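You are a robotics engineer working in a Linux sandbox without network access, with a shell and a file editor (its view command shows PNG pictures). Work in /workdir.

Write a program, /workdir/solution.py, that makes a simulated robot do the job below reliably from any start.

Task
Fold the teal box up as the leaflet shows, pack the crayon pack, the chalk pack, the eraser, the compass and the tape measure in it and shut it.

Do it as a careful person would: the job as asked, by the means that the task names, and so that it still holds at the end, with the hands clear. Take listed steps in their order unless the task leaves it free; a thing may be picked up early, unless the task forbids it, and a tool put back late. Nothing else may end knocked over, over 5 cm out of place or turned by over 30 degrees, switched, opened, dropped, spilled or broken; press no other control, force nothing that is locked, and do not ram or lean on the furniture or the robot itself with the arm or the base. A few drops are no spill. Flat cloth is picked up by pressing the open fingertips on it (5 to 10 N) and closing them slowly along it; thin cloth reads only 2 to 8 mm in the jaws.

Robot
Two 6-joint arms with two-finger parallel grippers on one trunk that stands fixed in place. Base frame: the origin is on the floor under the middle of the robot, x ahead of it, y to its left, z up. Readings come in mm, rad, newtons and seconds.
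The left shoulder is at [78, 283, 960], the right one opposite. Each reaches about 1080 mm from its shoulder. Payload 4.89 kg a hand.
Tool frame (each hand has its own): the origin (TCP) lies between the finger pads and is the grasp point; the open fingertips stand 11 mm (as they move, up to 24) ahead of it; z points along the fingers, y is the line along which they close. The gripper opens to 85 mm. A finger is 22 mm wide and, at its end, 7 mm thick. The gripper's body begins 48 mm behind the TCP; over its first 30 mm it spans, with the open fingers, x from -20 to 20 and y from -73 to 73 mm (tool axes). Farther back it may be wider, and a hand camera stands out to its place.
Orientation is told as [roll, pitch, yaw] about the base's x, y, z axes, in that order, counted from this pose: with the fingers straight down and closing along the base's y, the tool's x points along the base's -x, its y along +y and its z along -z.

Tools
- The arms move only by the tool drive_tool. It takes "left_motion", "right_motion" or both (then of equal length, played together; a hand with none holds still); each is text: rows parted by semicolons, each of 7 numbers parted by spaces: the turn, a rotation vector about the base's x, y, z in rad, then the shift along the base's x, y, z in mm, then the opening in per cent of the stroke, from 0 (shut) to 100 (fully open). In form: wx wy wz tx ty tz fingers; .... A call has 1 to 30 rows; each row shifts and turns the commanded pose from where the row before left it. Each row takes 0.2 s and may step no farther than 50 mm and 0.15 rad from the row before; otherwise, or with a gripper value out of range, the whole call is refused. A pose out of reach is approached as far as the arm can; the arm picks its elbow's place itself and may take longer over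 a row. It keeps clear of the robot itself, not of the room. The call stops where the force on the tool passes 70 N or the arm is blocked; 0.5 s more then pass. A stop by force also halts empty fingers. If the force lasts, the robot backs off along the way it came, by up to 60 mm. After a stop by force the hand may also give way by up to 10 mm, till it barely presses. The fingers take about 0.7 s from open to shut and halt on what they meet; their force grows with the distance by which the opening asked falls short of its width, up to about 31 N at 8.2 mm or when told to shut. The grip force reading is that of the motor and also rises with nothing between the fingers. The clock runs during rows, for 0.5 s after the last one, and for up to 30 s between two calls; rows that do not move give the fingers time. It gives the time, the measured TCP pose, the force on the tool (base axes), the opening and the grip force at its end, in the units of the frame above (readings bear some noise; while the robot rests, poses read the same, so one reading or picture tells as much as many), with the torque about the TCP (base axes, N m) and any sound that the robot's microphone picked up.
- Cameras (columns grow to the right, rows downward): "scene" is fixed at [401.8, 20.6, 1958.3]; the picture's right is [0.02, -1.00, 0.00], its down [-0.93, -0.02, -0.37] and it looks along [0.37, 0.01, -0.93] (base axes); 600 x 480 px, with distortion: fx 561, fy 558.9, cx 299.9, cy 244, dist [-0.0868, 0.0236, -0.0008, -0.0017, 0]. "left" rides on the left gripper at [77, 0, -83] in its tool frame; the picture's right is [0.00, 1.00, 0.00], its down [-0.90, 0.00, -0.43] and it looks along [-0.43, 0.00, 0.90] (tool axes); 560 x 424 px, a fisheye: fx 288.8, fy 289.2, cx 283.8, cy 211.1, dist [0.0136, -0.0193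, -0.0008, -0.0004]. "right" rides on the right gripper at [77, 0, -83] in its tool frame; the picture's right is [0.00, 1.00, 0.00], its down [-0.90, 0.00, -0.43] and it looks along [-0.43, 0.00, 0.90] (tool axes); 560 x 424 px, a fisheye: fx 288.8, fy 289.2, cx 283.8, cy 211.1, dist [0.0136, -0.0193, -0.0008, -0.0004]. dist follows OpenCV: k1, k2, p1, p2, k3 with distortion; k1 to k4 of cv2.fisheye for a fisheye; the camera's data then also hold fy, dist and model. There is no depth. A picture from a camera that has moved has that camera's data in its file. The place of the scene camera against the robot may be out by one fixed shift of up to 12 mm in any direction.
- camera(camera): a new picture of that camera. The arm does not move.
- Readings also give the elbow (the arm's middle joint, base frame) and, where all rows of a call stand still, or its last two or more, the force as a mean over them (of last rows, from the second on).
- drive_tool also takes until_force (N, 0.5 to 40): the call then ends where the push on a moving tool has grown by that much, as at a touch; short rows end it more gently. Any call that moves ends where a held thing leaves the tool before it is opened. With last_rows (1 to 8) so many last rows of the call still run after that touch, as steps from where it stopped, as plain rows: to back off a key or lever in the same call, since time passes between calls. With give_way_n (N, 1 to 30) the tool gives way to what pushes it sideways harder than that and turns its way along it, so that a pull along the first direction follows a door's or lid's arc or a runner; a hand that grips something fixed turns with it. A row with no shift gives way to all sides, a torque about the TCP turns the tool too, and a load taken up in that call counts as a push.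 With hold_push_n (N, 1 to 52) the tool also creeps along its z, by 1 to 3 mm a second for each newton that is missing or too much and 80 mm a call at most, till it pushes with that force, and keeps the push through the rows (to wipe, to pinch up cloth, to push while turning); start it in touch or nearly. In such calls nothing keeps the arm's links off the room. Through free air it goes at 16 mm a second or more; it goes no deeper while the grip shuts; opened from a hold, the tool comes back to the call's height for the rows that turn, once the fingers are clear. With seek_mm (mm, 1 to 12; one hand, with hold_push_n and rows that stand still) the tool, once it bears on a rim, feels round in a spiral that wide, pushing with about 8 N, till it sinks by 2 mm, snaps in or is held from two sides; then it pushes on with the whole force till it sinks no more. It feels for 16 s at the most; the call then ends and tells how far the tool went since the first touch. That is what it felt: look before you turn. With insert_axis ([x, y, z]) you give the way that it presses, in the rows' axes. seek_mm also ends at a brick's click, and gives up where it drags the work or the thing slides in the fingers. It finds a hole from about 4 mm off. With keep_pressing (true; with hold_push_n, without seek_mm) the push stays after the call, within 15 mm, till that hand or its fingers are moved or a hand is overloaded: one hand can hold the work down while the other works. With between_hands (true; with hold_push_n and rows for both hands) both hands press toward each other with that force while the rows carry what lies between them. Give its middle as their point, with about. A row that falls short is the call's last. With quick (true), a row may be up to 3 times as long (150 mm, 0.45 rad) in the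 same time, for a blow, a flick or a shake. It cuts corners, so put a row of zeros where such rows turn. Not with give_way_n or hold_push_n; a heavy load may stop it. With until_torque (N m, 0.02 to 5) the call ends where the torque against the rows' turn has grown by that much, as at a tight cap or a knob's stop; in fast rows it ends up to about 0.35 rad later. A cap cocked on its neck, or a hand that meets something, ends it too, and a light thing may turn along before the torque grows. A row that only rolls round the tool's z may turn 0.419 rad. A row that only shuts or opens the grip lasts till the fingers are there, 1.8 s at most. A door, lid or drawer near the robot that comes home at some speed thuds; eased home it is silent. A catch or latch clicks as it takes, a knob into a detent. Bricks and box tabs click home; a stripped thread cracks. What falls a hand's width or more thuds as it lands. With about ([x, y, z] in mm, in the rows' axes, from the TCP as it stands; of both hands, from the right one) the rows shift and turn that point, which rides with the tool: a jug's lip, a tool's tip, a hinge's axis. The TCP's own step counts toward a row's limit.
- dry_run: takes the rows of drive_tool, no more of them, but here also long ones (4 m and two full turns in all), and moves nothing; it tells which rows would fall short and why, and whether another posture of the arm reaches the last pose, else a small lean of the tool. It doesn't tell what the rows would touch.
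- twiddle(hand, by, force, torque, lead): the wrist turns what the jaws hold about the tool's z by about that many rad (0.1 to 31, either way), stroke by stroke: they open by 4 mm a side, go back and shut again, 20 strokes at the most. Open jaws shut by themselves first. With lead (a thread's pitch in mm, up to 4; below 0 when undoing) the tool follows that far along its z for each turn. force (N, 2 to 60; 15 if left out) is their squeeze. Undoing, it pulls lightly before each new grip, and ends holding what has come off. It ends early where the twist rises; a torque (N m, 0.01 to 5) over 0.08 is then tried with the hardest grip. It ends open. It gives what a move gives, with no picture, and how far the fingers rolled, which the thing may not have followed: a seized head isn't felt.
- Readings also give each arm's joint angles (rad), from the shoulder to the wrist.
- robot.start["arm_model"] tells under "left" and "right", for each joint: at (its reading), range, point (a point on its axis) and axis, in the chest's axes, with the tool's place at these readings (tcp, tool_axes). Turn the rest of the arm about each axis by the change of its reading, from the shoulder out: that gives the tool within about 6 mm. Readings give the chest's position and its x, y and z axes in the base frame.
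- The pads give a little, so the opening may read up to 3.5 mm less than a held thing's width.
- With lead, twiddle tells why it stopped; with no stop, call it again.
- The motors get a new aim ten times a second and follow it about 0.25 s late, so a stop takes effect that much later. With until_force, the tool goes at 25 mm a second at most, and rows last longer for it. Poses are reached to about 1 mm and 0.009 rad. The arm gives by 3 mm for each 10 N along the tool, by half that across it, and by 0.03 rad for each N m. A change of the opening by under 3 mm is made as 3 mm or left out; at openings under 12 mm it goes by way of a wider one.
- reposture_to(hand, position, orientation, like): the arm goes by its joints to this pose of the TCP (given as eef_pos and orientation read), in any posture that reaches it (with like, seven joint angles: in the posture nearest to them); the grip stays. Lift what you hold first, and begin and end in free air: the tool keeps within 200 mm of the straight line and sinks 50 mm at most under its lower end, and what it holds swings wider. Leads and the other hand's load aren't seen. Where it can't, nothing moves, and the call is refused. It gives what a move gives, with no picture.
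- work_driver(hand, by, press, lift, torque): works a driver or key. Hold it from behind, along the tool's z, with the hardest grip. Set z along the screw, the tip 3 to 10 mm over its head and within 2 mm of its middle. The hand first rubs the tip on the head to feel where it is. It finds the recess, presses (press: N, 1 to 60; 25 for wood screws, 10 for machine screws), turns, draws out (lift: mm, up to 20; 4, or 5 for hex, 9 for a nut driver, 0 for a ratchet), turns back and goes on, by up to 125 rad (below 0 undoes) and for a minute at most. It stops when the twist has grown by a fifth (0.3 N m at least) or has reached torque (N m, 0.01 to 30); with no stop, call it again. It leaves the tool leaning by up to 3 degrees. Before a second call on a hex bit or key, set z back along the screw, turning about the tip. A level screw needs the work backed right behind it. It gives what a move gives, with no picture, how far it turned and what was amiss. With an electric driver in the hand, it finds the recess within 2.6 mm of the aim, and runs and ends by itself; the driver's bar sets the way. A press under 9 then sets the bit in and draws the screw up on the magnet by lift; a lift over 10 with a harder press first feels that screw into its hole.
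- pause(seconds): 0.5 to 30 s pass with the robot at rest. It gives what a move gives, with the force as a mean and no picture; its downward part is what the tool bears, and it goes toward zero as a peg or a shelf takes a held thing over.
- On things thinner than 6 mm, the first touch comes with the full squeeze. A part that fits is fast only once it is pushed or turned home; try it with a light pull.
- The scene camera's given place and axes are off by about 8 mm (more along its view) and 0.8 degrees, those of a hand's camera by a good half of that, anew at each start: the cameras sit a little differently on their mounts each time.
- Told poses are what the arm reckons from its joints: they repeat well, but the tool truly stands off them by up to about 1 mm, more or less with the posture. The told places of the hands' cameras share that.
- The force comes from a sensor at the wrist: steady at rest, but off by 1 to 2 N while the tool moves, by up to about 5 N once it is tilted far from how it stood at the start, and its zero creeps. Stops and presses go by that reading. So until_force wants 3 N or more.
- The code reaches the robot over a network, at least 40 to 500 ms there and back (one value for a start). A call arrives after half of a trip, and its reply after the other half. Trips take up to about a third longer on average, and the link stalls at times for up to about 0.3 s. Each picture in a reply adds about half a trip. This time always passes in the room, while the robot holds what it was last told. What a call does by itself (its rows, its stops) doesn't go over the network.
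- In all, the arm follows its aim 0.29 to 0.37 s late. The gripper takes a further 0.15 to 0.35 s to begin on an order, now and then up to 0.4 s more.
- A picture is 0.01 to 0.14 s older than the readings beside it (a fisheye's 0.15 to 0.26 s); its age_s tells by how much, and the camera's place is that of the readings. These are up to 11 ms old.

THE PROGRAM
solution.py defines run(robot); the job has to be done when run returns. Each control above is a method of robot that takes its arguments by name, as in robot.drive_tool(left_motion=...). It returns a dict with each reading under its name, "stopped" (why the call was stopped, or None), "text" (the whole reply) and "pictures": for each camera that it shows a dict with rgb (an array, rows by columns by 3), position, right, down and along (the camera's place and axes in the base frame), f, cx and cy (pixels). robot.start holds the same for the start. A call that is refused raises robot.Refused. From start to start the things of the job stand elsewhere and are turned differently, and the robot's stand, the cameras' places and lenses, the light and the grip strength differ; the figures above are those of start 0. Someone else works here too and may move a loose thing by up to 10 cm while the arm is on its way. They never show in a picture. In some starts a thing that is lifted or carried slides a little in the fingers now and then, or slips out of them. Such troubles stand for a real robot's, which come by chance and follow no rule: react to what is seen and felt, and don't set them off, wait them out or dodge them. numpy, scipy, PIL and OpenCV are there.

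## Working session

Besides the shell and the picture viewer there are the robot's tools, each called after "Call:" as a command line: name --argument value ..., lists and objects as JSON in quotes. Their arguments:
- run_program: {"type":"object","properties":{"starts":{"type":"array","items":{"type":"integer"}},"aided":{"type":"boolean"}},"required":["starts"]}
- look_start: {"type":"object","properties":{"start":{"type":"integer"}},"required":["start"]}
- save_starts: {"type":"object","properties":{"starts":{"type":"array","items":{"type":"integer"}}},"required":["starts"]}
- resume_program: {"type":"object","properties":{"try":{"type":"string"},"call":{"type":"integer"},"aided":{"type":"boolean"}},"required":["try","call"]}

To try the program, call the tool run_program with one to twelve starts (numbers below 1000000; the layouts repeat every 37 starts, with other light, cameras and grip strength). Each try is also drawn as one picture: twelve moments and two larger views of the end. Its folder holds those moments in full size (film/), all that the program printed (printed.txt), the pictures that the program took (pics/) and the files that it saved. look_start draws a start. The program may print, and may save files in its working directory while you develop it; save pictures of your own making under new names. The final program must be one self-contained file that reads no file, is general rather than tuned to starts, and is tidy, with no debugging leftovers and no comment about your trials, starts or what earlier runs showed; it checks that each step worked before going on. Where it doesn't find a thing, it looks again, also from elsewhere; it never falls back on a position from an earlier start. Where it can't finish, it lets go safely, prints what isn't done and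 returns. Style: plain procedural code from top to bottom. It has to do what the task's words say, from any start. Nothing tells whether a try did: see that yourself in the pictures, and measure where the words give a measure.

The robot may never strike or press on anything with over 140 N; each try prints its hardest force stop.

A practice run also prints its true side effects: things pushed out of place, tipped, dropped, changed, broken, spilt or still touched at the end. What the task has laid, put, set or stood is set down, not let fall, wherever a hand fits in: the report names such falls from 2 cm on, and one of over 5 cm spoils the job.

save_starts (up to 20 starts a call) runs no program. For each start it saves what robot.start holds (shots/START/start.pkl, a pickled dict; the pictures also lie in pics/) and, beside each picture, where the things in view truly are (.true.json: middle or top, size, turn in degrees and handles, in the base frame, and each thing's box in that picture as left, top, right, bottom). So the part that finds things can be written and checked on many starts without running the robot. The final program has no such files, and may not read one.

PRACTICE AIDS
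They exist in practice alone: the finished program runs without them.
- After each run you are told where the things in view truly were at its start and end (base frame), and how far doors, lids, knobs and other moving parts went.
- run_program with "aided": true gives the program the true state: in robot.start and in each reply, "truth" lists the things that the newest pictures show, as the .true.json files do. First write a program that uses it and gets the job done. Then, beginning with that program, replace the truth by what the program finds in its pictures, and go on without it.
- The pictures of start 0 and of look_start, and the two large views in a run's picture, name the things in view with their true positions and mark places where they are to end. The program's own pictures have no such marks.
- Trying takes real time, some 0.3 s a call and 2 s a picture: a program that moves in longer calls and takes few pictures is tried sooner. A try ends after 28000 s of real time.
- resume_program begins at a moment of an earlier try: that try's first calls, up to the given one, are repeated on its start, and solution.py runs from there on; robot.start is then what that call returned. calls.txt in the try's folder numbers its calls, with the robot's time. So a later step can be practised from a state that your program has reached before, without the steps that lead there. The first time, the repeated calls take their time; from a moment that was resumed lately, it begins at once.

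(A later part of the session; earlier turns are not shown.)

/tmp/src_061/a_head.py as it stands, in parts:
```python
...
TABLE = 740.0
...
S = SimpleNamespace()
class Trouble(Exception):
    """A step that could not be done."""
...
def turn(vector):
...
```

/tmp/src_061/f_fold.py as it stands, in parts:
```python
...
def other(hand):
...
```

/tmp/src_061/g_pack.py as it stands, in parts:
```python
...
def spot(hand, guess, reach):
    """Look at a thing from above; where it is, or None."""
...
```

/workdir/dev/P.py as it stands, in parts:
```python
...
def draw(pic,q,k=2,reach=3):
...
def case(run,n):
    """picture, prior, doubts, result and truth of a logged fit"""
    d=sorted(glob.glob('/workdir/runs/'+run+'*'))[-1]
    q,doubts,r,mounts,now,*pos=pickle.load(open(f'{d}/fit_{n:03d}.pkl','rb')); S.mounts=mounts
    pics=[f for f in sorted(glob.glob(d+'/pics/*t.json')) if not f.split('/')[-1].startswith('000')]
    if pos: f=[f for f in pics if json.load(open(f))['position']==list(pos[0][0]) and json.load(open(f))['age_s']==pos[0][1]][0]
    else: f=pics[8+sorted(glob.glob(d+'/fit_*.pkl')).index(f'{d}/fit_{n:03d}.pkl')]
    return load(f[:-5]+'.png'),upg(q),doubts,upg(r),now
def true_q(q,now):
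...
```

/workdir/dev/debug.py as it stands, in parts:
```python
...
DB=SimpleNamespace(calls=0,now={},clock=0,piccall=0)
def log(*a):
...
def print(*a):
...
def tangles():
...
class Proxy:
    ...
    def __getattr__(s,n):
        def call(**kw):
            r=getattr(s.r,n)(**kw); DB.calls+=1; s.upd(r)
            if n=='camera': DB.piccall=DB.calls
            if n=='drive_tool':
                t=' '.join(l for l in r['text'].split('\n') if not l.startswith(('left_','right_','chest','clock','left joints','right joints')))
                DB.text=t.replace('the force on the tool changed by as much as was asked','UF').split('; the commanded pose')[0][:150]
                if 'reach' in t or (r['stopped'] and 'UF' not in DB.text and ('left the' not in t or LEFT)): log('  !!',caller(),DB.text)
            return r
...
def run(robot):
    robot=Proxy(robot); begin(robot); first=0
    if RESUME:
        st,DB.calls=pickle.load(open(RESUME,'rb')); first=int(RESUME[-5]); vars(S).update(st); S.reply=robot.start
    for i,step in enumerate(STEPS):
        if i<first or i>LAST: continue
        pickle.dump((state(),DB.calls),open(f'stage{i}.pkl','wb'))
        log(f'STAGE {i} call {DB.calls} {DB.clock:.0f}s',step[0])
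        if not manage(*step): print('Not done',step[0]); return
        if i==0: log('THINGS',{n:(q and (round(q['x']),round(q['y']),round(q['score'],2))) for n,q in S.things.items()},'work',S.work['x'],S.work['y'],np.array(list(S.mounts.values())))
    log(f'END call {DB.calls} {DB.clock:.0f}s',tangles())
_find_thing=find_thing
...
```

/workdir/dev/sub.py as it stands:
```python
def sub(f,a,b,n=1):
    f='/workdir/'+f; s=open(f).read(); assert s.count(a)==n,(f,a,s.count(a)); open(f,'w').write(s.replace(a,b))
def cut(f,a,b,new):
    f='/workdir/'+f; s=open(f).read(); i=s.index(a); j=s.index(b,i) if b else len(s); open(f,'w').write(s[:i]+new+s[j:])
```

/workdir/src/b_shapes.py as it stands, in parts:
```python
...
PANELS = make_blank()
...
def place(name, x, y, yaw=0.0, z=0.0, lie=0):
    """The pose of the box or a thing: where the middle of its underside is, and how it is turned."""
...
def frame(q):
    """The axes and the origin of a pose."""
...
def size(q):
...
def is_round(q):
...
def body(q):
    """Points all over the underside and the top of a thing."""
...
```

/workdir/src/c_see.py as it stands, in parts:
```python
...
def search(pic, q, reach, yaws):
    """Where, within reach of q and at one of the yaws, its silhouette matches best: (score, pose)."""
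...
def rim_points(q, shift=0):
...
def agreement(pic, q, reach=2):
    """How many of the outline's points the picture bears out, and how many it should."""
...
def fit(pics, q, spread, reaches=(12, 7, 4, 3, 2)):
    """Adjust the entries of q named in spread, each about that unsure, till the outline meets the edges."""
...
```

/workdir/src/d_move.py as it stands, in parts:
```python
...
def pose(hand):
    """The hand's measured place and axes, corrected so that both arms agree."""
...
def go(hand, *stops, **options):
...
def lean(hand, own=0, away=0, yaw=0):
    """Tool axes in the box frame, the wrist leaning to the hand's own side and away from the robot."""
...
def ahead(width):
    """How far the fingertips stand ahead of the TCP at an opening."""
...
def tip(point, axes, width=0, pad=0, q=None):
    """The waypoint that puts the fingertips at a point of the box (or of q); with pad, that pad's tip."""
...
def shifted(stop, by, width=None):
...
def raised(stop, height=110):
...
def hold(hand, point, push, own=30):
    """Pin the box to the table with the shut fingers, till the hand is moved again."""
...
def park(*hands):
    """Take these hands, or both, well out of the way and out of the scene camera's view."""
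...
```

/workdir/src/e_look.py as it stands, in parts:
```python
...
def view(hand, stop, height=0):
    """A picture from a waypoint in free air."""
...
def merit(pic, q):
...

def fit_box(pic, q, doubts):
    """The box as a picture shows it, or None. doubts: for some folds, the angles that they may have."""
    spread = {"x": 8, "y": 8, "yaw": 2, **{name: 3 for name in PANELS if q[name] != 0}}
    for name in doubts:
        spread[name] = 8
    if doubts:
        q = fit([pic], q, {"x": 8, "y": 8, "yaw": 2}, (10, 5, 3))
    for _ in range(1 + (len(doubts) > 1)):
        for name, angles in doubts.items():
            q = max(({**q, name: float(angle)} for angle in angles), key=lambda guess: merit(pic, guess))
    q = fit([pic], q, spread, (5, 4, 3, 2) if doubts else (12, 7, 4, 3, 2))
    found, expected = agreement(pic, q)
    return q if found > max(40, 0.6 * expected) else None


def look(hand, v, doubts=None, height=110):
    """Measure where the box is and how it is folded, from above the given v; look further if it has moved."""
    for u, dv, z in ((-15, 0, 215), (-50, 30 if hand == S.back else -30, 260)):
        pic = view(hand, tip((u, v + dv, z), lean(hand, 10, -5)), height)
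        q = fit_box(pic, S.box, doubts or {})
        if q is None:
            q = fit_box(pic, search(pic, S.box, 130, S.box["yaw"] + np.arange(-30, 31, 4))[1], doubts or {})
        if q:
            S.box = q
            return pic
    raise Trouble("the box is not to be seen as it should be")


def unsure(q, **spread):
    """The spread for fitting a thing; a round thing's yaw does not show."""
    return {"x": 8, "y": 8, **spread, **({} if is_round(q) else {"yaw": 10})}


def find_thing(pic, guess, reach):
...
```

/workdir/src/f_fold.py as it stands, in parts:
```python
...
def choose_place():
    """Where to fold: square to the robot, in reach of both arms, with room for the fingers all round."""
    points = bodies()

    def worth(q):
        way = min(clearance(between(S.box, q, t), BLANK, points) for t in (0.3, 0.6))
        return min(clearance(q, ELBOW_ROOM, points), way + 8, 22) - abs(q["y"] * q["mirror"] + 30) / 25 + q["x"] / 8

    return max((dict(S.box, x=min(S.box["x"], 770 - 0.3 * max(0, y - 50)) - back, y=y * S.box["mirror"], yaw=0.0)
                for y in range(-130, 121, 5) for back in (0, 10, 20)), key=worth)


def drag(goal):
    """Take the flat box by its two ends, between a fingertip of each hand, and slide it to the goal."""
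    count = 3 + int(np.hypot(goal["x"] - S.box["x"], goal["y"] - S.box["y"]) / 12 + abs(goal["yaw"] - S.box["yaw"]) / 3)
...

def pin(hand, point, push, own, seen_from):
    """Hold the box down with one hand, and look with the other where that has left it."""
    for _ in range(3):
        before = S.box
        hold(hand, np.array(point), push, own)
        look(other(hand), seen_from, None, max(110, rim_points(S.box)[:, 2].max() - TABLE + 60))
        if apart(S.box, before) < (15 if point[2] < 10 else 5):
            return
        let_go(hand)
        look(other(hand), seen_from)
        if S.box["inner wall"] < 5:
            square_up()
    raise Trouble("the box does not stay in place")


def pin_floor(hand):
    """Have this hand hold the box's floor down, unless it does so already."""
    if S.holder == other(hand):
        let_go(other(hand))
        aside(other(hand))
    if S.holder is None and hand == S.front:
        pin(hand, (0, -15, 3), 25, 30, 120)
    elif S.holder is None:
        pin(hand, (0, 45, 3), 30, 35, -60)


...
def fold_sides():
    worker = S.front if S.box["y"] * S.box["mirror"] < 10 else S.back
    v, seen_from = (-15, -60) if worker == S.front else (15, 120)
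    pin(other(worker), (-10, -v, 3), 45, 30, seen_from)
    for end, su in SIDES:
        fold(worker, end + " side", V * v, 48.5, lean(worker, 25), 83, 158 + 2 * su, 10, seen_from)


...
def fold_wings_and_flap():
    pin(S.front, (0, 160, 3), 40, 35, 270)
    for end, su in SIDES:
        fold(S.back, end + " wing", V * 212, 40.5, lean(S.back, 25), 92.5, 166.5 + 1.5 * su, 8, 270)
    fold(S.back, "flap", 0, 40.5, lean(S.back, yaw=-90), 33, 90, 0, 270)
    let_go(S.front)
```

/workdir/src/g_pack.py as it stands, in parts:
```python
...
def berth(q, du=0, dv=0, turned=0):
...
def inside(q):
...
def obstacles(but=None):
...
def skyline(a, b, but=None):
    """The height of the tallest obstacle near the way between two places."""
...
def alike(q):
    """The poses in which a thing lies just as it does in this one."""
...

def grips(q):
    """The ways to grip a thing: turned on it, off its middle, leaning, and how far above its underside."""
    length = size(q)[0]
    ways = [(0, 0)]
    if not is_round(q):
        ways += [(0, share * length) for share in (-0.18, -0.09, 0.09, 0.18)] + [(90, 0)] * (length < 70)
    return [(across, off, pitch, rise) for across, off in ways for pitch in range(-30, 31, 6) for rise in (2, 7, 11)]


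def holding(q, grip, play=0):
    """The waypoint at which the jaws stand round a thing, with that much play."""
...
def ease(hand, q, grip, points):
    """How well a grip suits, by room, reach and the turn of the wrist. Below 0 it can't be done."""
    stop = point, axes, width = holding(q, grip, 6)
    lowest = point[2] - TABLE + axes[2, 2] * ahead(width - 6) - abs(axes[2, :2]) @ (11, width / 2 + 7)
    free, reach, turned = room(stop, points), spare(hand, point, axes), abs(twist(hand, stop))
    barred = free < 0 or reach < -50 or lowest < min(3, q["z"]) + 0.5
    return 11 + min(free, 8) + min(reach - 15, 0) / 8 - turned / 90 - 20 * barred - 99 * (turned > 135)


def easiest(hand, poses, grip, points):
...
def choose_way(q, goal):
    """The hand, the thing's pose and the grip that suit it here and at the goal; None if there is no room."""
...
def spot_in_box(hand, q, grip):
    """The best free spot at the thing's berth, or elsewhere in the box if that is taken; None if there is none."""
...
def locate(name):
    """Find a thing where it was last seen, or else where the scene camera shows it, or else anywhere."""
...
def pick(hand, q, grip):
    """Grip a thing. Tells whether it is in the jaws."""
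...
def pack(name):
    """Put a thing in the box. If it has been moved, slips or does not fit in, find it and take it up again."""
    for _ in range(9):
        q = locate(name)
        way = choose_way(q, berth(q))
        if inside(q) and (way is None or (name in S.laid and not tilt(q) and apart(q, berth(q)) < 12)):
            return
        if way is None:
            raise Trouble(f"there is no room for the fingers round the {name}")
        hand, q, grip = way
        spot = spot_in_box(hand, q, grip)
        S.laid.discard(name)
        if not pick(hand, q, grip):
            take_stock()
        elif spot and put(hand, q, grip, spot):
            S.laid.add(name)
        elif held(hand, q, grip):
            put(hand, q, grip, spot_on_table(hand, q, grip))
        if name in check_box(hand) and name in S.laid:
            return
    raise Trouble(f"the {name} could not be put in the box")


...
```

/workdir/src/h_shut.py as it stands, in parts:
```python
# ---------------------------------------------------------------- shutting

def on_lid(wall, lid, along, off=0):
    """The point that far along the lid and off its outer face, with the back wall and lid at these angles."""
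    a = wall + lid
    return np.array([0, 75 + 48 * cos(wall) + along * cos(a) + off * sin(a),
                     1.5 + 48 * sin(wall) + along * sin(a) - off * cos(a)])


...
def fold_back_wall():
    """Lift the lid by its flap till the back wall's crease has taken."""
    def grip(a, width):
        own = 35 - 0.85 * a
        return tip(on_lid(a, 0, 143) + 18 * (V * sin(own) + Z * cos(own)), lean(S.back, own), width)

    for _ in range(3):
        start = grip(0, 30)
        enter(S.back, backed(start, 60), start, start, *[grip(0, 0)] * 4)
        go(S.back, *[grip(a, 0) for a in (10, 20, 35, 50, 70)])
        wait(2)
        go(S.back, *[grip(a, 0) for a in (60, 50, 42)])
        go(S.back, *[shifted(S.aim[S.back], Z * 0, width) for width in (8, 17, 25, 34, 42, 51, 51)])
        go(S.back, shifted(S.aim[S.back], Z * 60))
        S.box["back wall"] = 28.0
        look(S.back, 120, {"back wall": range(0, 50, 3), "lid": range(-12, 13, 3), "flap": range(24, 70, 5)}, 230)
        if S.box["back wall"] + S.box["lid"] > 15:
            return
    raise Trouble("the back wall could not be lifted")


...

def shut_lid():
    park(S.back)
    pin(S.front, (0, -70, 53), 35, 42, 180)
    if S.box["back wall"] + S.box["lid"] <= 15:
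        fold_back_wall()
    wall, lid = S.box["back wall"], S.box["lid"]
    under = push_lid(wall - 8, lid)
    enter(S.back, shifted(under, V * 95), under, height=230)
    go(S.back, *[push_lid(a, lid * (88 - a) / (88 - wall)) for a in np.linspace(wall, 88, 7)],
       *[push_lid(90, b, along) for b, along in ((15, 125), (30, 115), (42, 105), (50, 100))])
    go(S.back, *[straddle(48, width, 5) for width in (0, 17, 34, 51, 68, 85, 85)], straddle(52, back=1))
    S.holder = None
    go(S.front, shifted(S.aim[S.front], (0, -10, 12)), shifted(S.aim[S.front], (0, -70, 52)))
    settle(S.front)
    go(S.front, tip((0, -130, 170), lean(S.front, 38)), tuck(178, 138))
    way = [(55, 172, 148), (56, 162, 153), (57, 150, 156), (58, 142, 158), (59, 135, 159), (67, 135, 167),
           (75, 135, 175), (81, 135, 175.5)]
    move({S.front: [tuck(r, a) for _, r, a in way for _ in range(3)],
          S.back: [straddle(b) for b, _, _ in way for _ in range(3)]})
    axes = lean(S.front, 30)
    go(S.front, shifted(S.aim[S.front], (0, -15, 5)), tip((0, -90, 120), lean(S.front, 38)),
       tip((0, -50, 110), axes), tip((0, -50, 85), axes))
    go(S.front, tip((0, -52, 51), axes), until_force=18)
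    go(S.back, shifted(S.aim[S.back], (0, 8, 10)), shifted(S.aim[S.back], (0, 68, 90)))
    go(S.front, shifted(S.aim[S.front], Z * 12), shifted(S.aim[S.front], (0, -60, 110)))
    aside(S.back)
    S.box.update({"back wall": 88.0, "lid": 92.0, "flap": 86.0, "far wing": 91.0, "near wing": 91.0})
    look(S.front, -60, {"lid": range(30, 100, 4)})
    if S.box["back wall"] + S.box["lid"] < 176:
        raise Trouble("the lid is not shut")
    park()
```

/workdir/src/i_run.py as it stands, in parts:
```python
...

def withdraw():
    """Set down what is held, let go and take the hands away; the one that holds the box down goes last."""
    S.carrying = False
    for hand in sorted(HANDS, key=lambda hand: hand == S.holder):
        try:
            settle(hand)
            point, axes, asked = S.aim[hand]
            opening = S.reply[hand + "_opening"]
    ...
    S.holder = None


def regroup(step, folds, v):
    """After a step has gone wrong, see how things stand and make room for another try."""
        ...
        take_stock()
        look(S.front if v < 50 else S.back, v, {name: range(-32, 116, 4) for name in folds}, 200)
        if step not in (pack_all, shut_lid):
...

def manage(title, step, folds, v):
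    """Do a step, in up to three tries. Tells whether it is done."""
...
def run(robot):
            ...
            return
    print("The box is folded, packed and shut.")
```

```bash
cd /workdir/dev; python3 - <<'E'
from sub import *
f='src/e_look.py'
cut(f,'def fit_box(','def unsure(','''def fit_box(pic, q, doubts):
    """The box as a picture shows it, or None. doubts: for some folds, the angles that they may have."""
    spread = {"x": 8, "y": 8, "yaw": 2, **{name: 3 for name in PANELS if q[name] != 0}, **dict.fromkeys(doubts, 8)}
    if doubts:
        q = {**q, **{name: np.mean(angles) for name, angles in doubts.items() if not angles[0] <= q[name] <= angles[-1]}}
        q = fit([pic], q, {"x": 8, "y": 8, "yaw": 2}, (10, 5, 3))
    for _ in range(1 + (len(doubts) > 1)):
        for name, angles in doubts.items():
            q = max(({**q, name: float(angle)} for angle in angles), key=lambda guess: merit(pic, guess))
    q = fit([pic], q, spread, (5, 4, 3, 2) if doubts else (12, 7, 4, 3, 2))
    found, expected = agreement(pic, q)
    return q if found > max(40, 0.6 * expected) else None


def look(hand, v, *cases, height=110):
    """Measure where the box is and how it is folded, from above the given v; look further if it has moved.

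    Each case is one way that the box may be folded, given as the doubts of fit_box.
    """
    def best(start):
        fits = filter(None, [fit_box(pic, start, doubts) for doubts in cases or [{}]])
        return max(fits, key=lambda q: merit(pic, q), default=None)

    for u, dv, z in ((-15, 0, 215), (-50, 30 if hand == S.back else -30, 260)):
        pic = view(hand, tip((u, v + dv, z), lean(hand, 10, -5)), height)
        q = best(S.box) or best(search(pic, S.box, 130, S.box["yaw"] + np.arange(-30, 31, 4))[1])
        if q:
            S.box = q
            return pic
    raise Trouble("the box is not to be seen as it should be")


''')
sub('src/f_fold.py','look(other(hand), seen_from, None, max(','look(other(hand), seen_from, height=max(')
f='src/h_shut.py'
sub(f,'''# ---------------------------------------------------------------- shutting
''','''# ---------------------------------------------------------------- shutting

# The ways in which the lid can come to rest: flat, lifted, sprung back, and shut or caught on the way.
LID_RESTS = [{"back wall": wall, "lid": lid, "flap": flap} for wall, lid, flap in (
    (range(0, 10, 3), range(-6, 7, 3), range(24, 70, 5)), (range(12, 38, 3), range(-12, 13, 3), range(24, 70, 5)),
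    (range(38, 62, 3), range(34, 62, 3), range(30, 76, 5)), (range(82, 94, 3), range(62, 80, 3), range(20, 96, 5)),
    (range(84, 94, 3), range(82, 100, 3), range(82, 94, 5)))]
''')
sub(f,'''look(S.back, 120, {"back wall": range(0, 50, 3), "lid": range(-12, 13, 3), "flap": range(24, 70, 5)}, 230)''','look(S.back, 120, *LID_RESTS[:2], height=230)')
sub(f,'''        S.box["back wall"] = 28.0
''','')
sub(f,'shifted(S.aim[S.front], (0, -10, 12)), shifted(S.aim[S.front], (0, -70, 52)))','*[shifted(S.aim[S.front], (0, -2, 25))] * 2, shifted(S.aim[S.front], (0, -70, 66)))')
cut(f,'    S.box.update({"back wall": 88.0','    if S.box["back wall"] + S.box["lid"] < 176','''    look(S.front, -60, *LID_RESTS[2:])
''')
f='src/i_run.py'
cut(f,'EARS = ','def withdraw','''def any_angle(*folds):
    return [dict.fromkeys(folds, range(-32, 116, 4))]


# Each step, the ways that the box may be folded after it has gone wrong, and the v from which to look at that.
STEPS = [("finding the box and sliding it into reach", lay_out, [], 0),
         ("folding the sides", fold_sides, any_angle("far side", "near side"), -20),
         ("folding the ears", fold_all_ears, any_angle(*[name for name in PANELS if name.endswith(" ear")]), -20),
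         ("rolling the front wall over", fold_front, any_angle("front wall", "wall top", "inner wall"), -90),
         ("folding the lid's wings and flap", fold_wings_and_flap, any_angle("far wing", "near wing", "flap"), 270),
         ("packing", pack_all, [], 0),
         ("shutting the lid", shut_lid, LID_RESTS, -20)]


''')
sub(f,'def regroup(step, folds, v):','def regroup(step, cases, v):')
sub(f,'{name: range(-32, 116, 4) for name in folds}, 200)','*cases, height=240)')
sub(f,'def manage(title, step, folds, v):','def manage(title, step, cases, v):')
sub(f,'regroup(step, folds, v)','regroup(step, cases, v)')
f='src/g_pack.py'
sub(f,'''def grips(q):''','''def readings(q):
    """A block that leans far over can be taken as lying flat or as standing on its side."""
    if is_round(q) or abs(q["roll"]) < 25:
        return [q]
    rot, origin = frame(q)
    over = dict(q, lie=1 - q["lie"], roll=q["roll"] - 90 * np.sign(q["roll"]))
    x, y, z = origin + (rot[:, 2] * size(q)[2] - frame(over)[0][:, 2] * size(over)[2]) / 2
    return sorted([q, dict(over, x=x, y=y, z=z - TABLE)], key=lambda reading: reading["lie"])


def too_tall(q):
    return size(q)[2] > 40


def grips(q):''')
sub(f,'''    lowest = point[2] - TABLE + axes[2, 2] * ahead(width - 6) - abs(axes[2, :2]) @ (11, width / 2 + 7)
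''','''    corners = np.array([(11, width / 2 + 7, 0), (20, width / 2 + 42, -72), (102, 40, -105)]) + Z * ahead(width - 6)
    lowest = point[2] - TABLE - (corners @ abs(axes[2])).max()
''')
sub(f,'''        way = choose_way(q, berth(q))
''','''        way = next(filter(None, (choose_way(each, berth(each)) for each in readings(q))), None)
''')
sub(f,'''        spot = spot_in_box(hand, q, grip)
''','''        spot = None if too_tall(q) else spot_in_box(hand, q, grip)
''')
sub(f,'''key=worth)
    return easiest(''','''key=worth)
    if too_tall(q):
        # Set down aslant, it settles on its broad face.
        spot.update(roll=40.0, z=6.0)
    return easiest(''')
E
cat > extra.py <<'E'
def seed(): return int(abs(S.robot.start['left_eef_pos'][0]+S.robot.start['right_eef_pos'][1])*10)
DB.dropped=set(); DB.faults=set()
_put2=put
def put(hand,q,grip,goal):
    rng=np.random.default_rng(seed()+len(q['name'])*1000+ord(q['name'][1]))
    if q['name'] in DB.dropped or not inside(goal) or rng.random()<.2: return _put2(hand,q,grip,goal)
    DB.dropped.add(q['name'])
    point,axes,width=holding(goal,grip); hang=max(holding(p,grip)[0][2]-body(p)[:,2].min() for p in (q,goal))
    h=skyline(S.aim[hand][0],point,q['name'])+hang+20
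    a=raised(S.aim[hand],h); b=raised((point,axes,0),h); rot,o=frame(S.box); va,vb=((a[0]-o)@rot)[1],((b[0]-o)@rot)[1]
    vd=rng.uniform(vb-10,300) if va>vb else rng.uniform(-115,vb+10)
    t=(vd-va)/(vb-va); w=Rotation.from_matrix(b[1]@a[1].T).as_rotvec()
    at=lambda t,wd:(a[0]+t*(b[0]-a[0]),turn(np.degrees(w)*t)@a[1],wd)
    lead=45/abs(vb-va)
    if rng.random()<.5: go(hand,a,at(max(0,t-lead),0),at(min(1,t+lead),width+12),step=30)
    else: go(hand,a,at(t,0),step=30); go(hand,*[at(t,width+8)]*3)
    go(hand,*[(*S.aim[hand][:2],width+12)]*2); go(hand,*[(*S.aim[hand][:2],0)]*3)
    log('DROP',q['name'],f'vd {vd:.0f} h {h:.0f}'); S.things[q['name']]=place(q['name'],*pose(hand)[0][:2]); return False
def obstruct(name,u,v):
    old=S.things[name]; q=locate(name); R,o=frame(S.box); goal=place(name,*(o+R@(u,v,0))[:2]); way=choose_way(q,goal)
    if way and pick(*way): _put2(*way,easiest(way[0],alike(goal),way[2],obstacles(name))[1])
    park(); S.things[name]=old; log('OBSTRUCT',name,u,v)
def _wings():
    if seed()%3==0 and 'w' not in DB.faults:
        DB.faults.add('w'); obstruct(*((('chalk pack',0,332),('chalk pack',-30,330))[seed()%2] if S.box['mirror']>0 else ('compass',0,335)))
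    fold_wings_and_flap()
STEPS[4]=(STEPS[4][0],_wings,*STEPS[4][2:])
def _sides():
    if seed()%3==1 and 's' not in DB.faults:
        DB.faults.add('s'); obstruct('compass',*((178,-10),(0,-208))[seed()%2])
    fold_sides()
STEPS[1]=(STEPS[1][0],_sides,*STEPS[1][2:])
_tuck=tuck
def tuck(radius,angle):
    return _tuck(radius+(45 if seed()%2 and 'l' not in DB.faults else 0),angle)
_withdraw2=withdraw
def withdraw():
    if 'shut_lid' in traceback.format_exc(): DB.faults.add('l')
    _withdraw2()
E
cd ..; dev/b 9; awk 'length>120{print FILENAME": "FNR": "length}' src/*.py; python3 /tmp/c.py | head -3
cat > /tmp/f.py <<'E'
exec(open('/workdir/dev/P.py').read())
exec(open('/workdir/src/h_shut.py').read())
for run,n in (('062_start14',408),('062_start14',418),('062_start14',435),('062_start14',393),('062_start15',393),('062_start11',382),('062_start13',433)):
    pic,q,d,r,now=case(run,n); q=dict(q,**{'back wall':25.,'lid':-1.,'flap':44.})
    t0=time.time(); out=[]
    for c in LID_RESTS:
        f=fit_box(pic,q,c); out.append(f and f"({f['y']:.0f} {f['back wall']:.0f} {f['lid']:.0f} {f['flap']:.0f} m{merit(pic,f):.0f})")
    t=true_q(q,now); print(run,n,round(q['y']),[t[k] for k in ('back wall','lid','flap')],*out,f'{time.time()-t0:.1f}s')
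E
python3 /tmp/f.py
```

```text
src/e_look.py: 24: 121
060_start17 781 -122 r[  0   0 -18   2] e19/18 r10 d0 | r[  0   0 -18   2] e19/19 r11 d0 | l[ 0 16  0  2] e19/19 r11 d0 | l[0 0 0 2] e18/14 r4 d2 | r[90  0  0  2] e19/14 r3 d0 | [ -69. -258.] 1s
060_start2/ 761 -81 r[  0   0 -18   2] e19/18 r10 d0 | r[  0   0 -18   2] e19/19 r10 d0 | l[ 0 16  0  2] e14/19 r11 d0 | l[0 0 0 2] e18/14 r4 d2 | r[90  0  0  2] e19/14 r3 d0 | [   1. -278.] 1s
060_start5/ 772 -36 r[  0   0 -18   2] e19/18 r11 d0 | r[  0   0 -12   2] e19/19 r8 d0 | l[ 0 16  0  2] e19/19 r9 d0 | l[0 0 0 2] e18/14 r4 d2 | r[90  0  0  2] e18/14 r3 d0 | [ -32. -336.] 1s
062_start14 408 83 [25.0, 48.8, 48.3] None None (77 43 51 55 m92) None None 5.6s
062_start14 418 93 [50.8, 48.8, 48.3] None None (89 47 52 40 m79) None None 5.5s
062_start14 435 97 [44.8, 45.3, 48.4] None None None None None 5.5s
062_start14 393 112 [23.3, -1.0, 44.0] (112 21 2 41 m164) (113 24 -2 43 m162) (113 38 46 65 m35) None None 5.7s
062_start15 393 -63 [25.0, 90.6, 88.3] None None None None (-68 87 91 82 m154) 5.7s
062_start11 382 -30 [25.0, 92.9, 86.4] None None None (-32 90 85 60 m106) (-32 89 91 82 m162) 5.7s
062_start13 433 -84 [25.0, 93.2, 86.3] None None None (-85 92 80 95 m124) (-85 87 95 82 m159) 5.6s
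```

```bash
cd /workdir; cat > /tmp/g.py <<'E'
exec(open('/workdir/dev/P.py').read())
import re,collections
res=collections.defaultdict(list)
for d in sorted(glob.glob('runs/062*')):
    for l in open(d+'/log.txt'):
        m=re.match(r'LOOK (\d+) \d+s (\S+)',l)
        if m:
            pic,q,db,r,now=case(d[5:]+'/../'+d[5:],int(m[1])) if 0 else case(d[5:]+('' if d[-2:]!='t1' else '/'),int(m[1]))
            if r: a=agreement(pic,r); res[m[2]].append(round(a[0]/a[1],2))
for k,v in res.items(): print(k,len(v),sorted(v)[:6],np.median(v))
E
sed -i "s|d=sorted(glob.glob('/workdir/runs/'+run+'\*'))\[-1\]|d='/workdir/runs/'+run.strip('/')|" dev/P.py; python3 /tmp/g.py
```

```text
square_up:750 6 [0.84, 0.85, 0.87, 0.88, 0.88, 0.89] 0.875
pin:760 31 [0.8, 0.8, 0.81, 0.81, 0.81, 0.81] 0.89
fold:826 38 [0.76, 0.77, 0.78, 0.79, 0.8, 0.81] 0.86
fold:832 38 [0.77, 0.77, 0.78, 0.79, 0.82, 0.83] 0.875
fold_ears:870 12 [0.8, 0.8, 0.83, 0.85, 0.91, 0.91] 0.925
true_sides:894 6 [0.8, 0.84, 0.91, 0.93, 0.93, 0.93] 0.92
crease_front:911 6 [0.69, 0.86, 0.87, 0.89, 0.93, 0.94] 0.88
fold_front:978 6 [0.79, 0.83, 0.91, 0.95, 0.97, 0.98] 0.9299999999999999
check_box:1208 45 [0.76, 0.77, 0.78, 0.8, 0.82, 0.82] 0.88
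fold_back_wall:1293 6 [0.8, 0.89, 0.91, 0.91, 0.92, 0.94] 0.91
shut_lid:1342 6 [0.63, 0.92, 0.97, 1.0, 1.0, 1.0] 0.985
regroup:1391 3 [0.63, 0.74, 0.91] 0.74
pin:764 1 [0.74] 0.74
```

```bash
cd /workdir; cat > /tmp/f.py <<'E'
exec(open('/workdir/dev/P.py').read())
for run,n,y in (('062_start14',408,92),('062_start14',410,92),('062_start14',418,92),('062_start14',425,85),('062_start14',435,60),('062_start14',443,59)):
    pic,q,d,r,now=case(run,n); y=now['teal box inside']['top'][1]
    t=true_q(q,now); out=[]
    for dy in (0,-10,20,35):
        p=dict(q,y=y+dy,**{k:np.mean(v) for k,v in LID_RESTS[2].items()})
        s=search(pic,p,130,[p['yaw']])[1]
        for st in (p,s):
            f=fit_box(pic,st,LID_RESTS[2]); out.append(f"[{st['y']-y:.0f}]"+(f"({f['y']-y:.0f} {f['back wall']:.0f} {f['lid']:.0f} m{merit(pic,f):.0f})" if f else '-'))
    print(n,[round(t[k]) for k in ('back wall','lid','flap')],*out)
    if n in (408,435): cv2.imwrite(f'v/{n}.png',draw(pic,dict(t,y=y),1))
cv2.imwrite('v/a.png',np.hstack([cv2.imread(f'v/{n}.png') for n in (408,435)]))
E
python3 /tmp/f.py; rm v/4*.png
```

```text
408 [88, 49, 48] [0](0 50 49 m183) [-20](0 49 50 m183) [-10](0 49 50 m183) [-5](0 49 50 m183) [20](1 51 49 m185) [-15](0 49 50 m183) [35]- [-40]-
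410 [88, 49, 48] [0](0 50 49 m196) [-20](0 50 49 m188) [-10](0 50 50 m185) [-5](0 50 49 m184) [20]- [-40]- [35]- [-20](0 50 49 m188)
418 [51, 49, 48] [0](-4 47 52 m79) [-25](-4 47 52 m79) [-10](-4 47 53 m72) [-10](-4 47 53 m72) [20]- [-45](-4 47 53 m72) [35]- [-60](-25 43 48 m58)
425 [50, 21, 69] [0]- [105]- [-10]- [115]- [20]- [80]- [35]- [65]-
435 [45, 45, 48] [0](-4 42 48 m98) [40]- [-10](-4 42 48 m98) [50]- [20](-1 46 43 m98) [10](-1 46 43 m100) [35]- [-10](-4 42 48 m98)
443 [71, 18, 48] [0](3 54 37 m124) [15](3 54 37 m124) [-10](2 53 38 m122) [25](4 55 36 m120) [20](3 54 37 m124) [-5](2 53 38 m122) [35](7 54 38 m107) [-25](3 54 37 m124)
```

View /workdir/v/a.png

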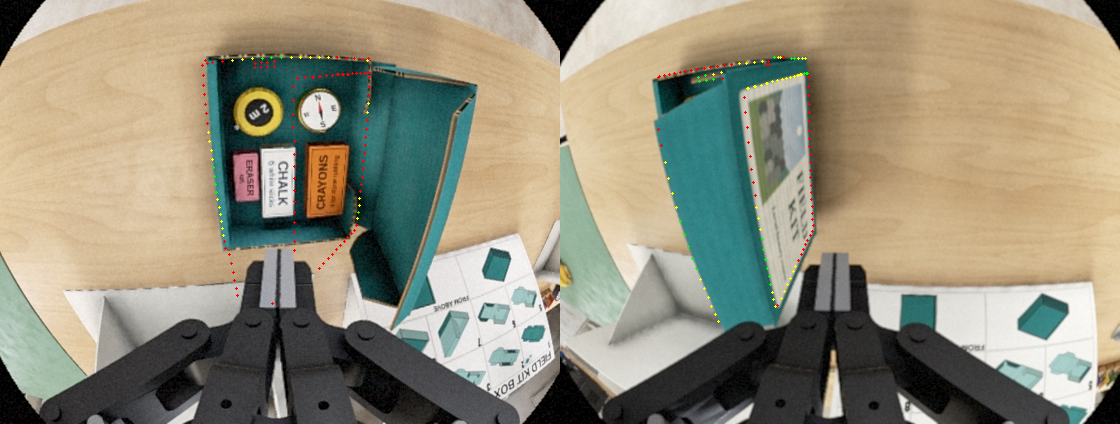

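```bash
cd /workdir/dev; python3 - <<'E'
from sub import *
f='src/e_look.py'
sub(f,'''        q = {**q, **{name: np.mean(angles) for name, angles in doubts.items() if not angles[0] <= q[name] <= angles[-1]}}
''','''        q = {**q, **{name: np.mean(span) for name, span in doubts.items() if not span[0] <= q[name] <= span[-1]}}
''')
sub(f,'''        fits = filter(None, [fit_box(pic, start, doubts) for doubts in cases or [{}]])
        return max(fits, key=lambda q: merit(pic, q), default=None)
''','''        starts = [dict(start, y=start["y"] + dy) for dy in ((0, -18, 18) if len(cases) > 2 else (0,))]
        fits = [fit_box(pic, q, doubts) for q in starts for doubts in cases or [{}]]
        return max(filter(None, fits), key=lambda q: merit(pic, q), default=None)
''')
f='src/f_fold.py'
sub(f,'def pin(hand, point, push','def pin(hand, u, v, push')
sub(f,'hold(hand, np.array(point), push, own)','hold(hand, np.array([u, v, 3]), push, own)')
sub(f,'seen_from, height=max(110, rim_points(S.box)[:, 2].max() - TABLE + 60))','seen_from)')
sub(f,'< (15 if point[2] < 10 else 5):','< 15:')
sub(f,'(0, -15, 3), 25','0, -15, 25'); sub(f,'(0, 45, 3), 30','0, 45, 30'); sub(f,'(-10, -v, 3), 45','-10, -v, 45'); sub(f,'(0, 160, 3), 40','0, 160, 40')
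f='src/h_shut.py'
sub(f,'''    pin(S.front, (0, -70, 53), 35, 42, 180)
    if S.box["back wall"] + S.box["lid"] <= 15:
''','''    hold(S.front, np.array([0, -70, 53]), 35, 42)
    if S.box["back wall"] + S.box["lid"] <= 15:
        look(S.back, 180)
''')
sub(f,'''def shut_lid():
    park(S.back)
''','''def is_shut():
    return S.box["back wall"] + S.box["lid"] > 175


def shut_lid():
    if is_shut():
        return
    park(S.back)
''')
sub(f,'    if S.box["back wall"] + S.box["lid"] < 176:','    if not is_shut():')
sub(f,'''        raise Trouble("the lid is not shut")
    park()
''','''        raise Trouble("the lid is not shut")
''')
sub('src/i_run.py','LID_RESTS, -20)','LID_RESTS, -60)')
sub('src/i_run.py','''    print("The box is folded''','''    park()
    print("The box is folded''')
sub('dev/debug.py','''    log(f'END call {DB.calls} {DB.clock:.0f}s',tangles())''','''    log(f'END call {DB.calls} {DB.clock:.0f}s',tangles()); park()''')
sub('dev/debug.py',"DB.text=t.replace(","DB.text=re.sub(r'stops so far: [^N]*N','',t).replace(")
E
cd ..; dev/b 9
```

```text
(no output)
```

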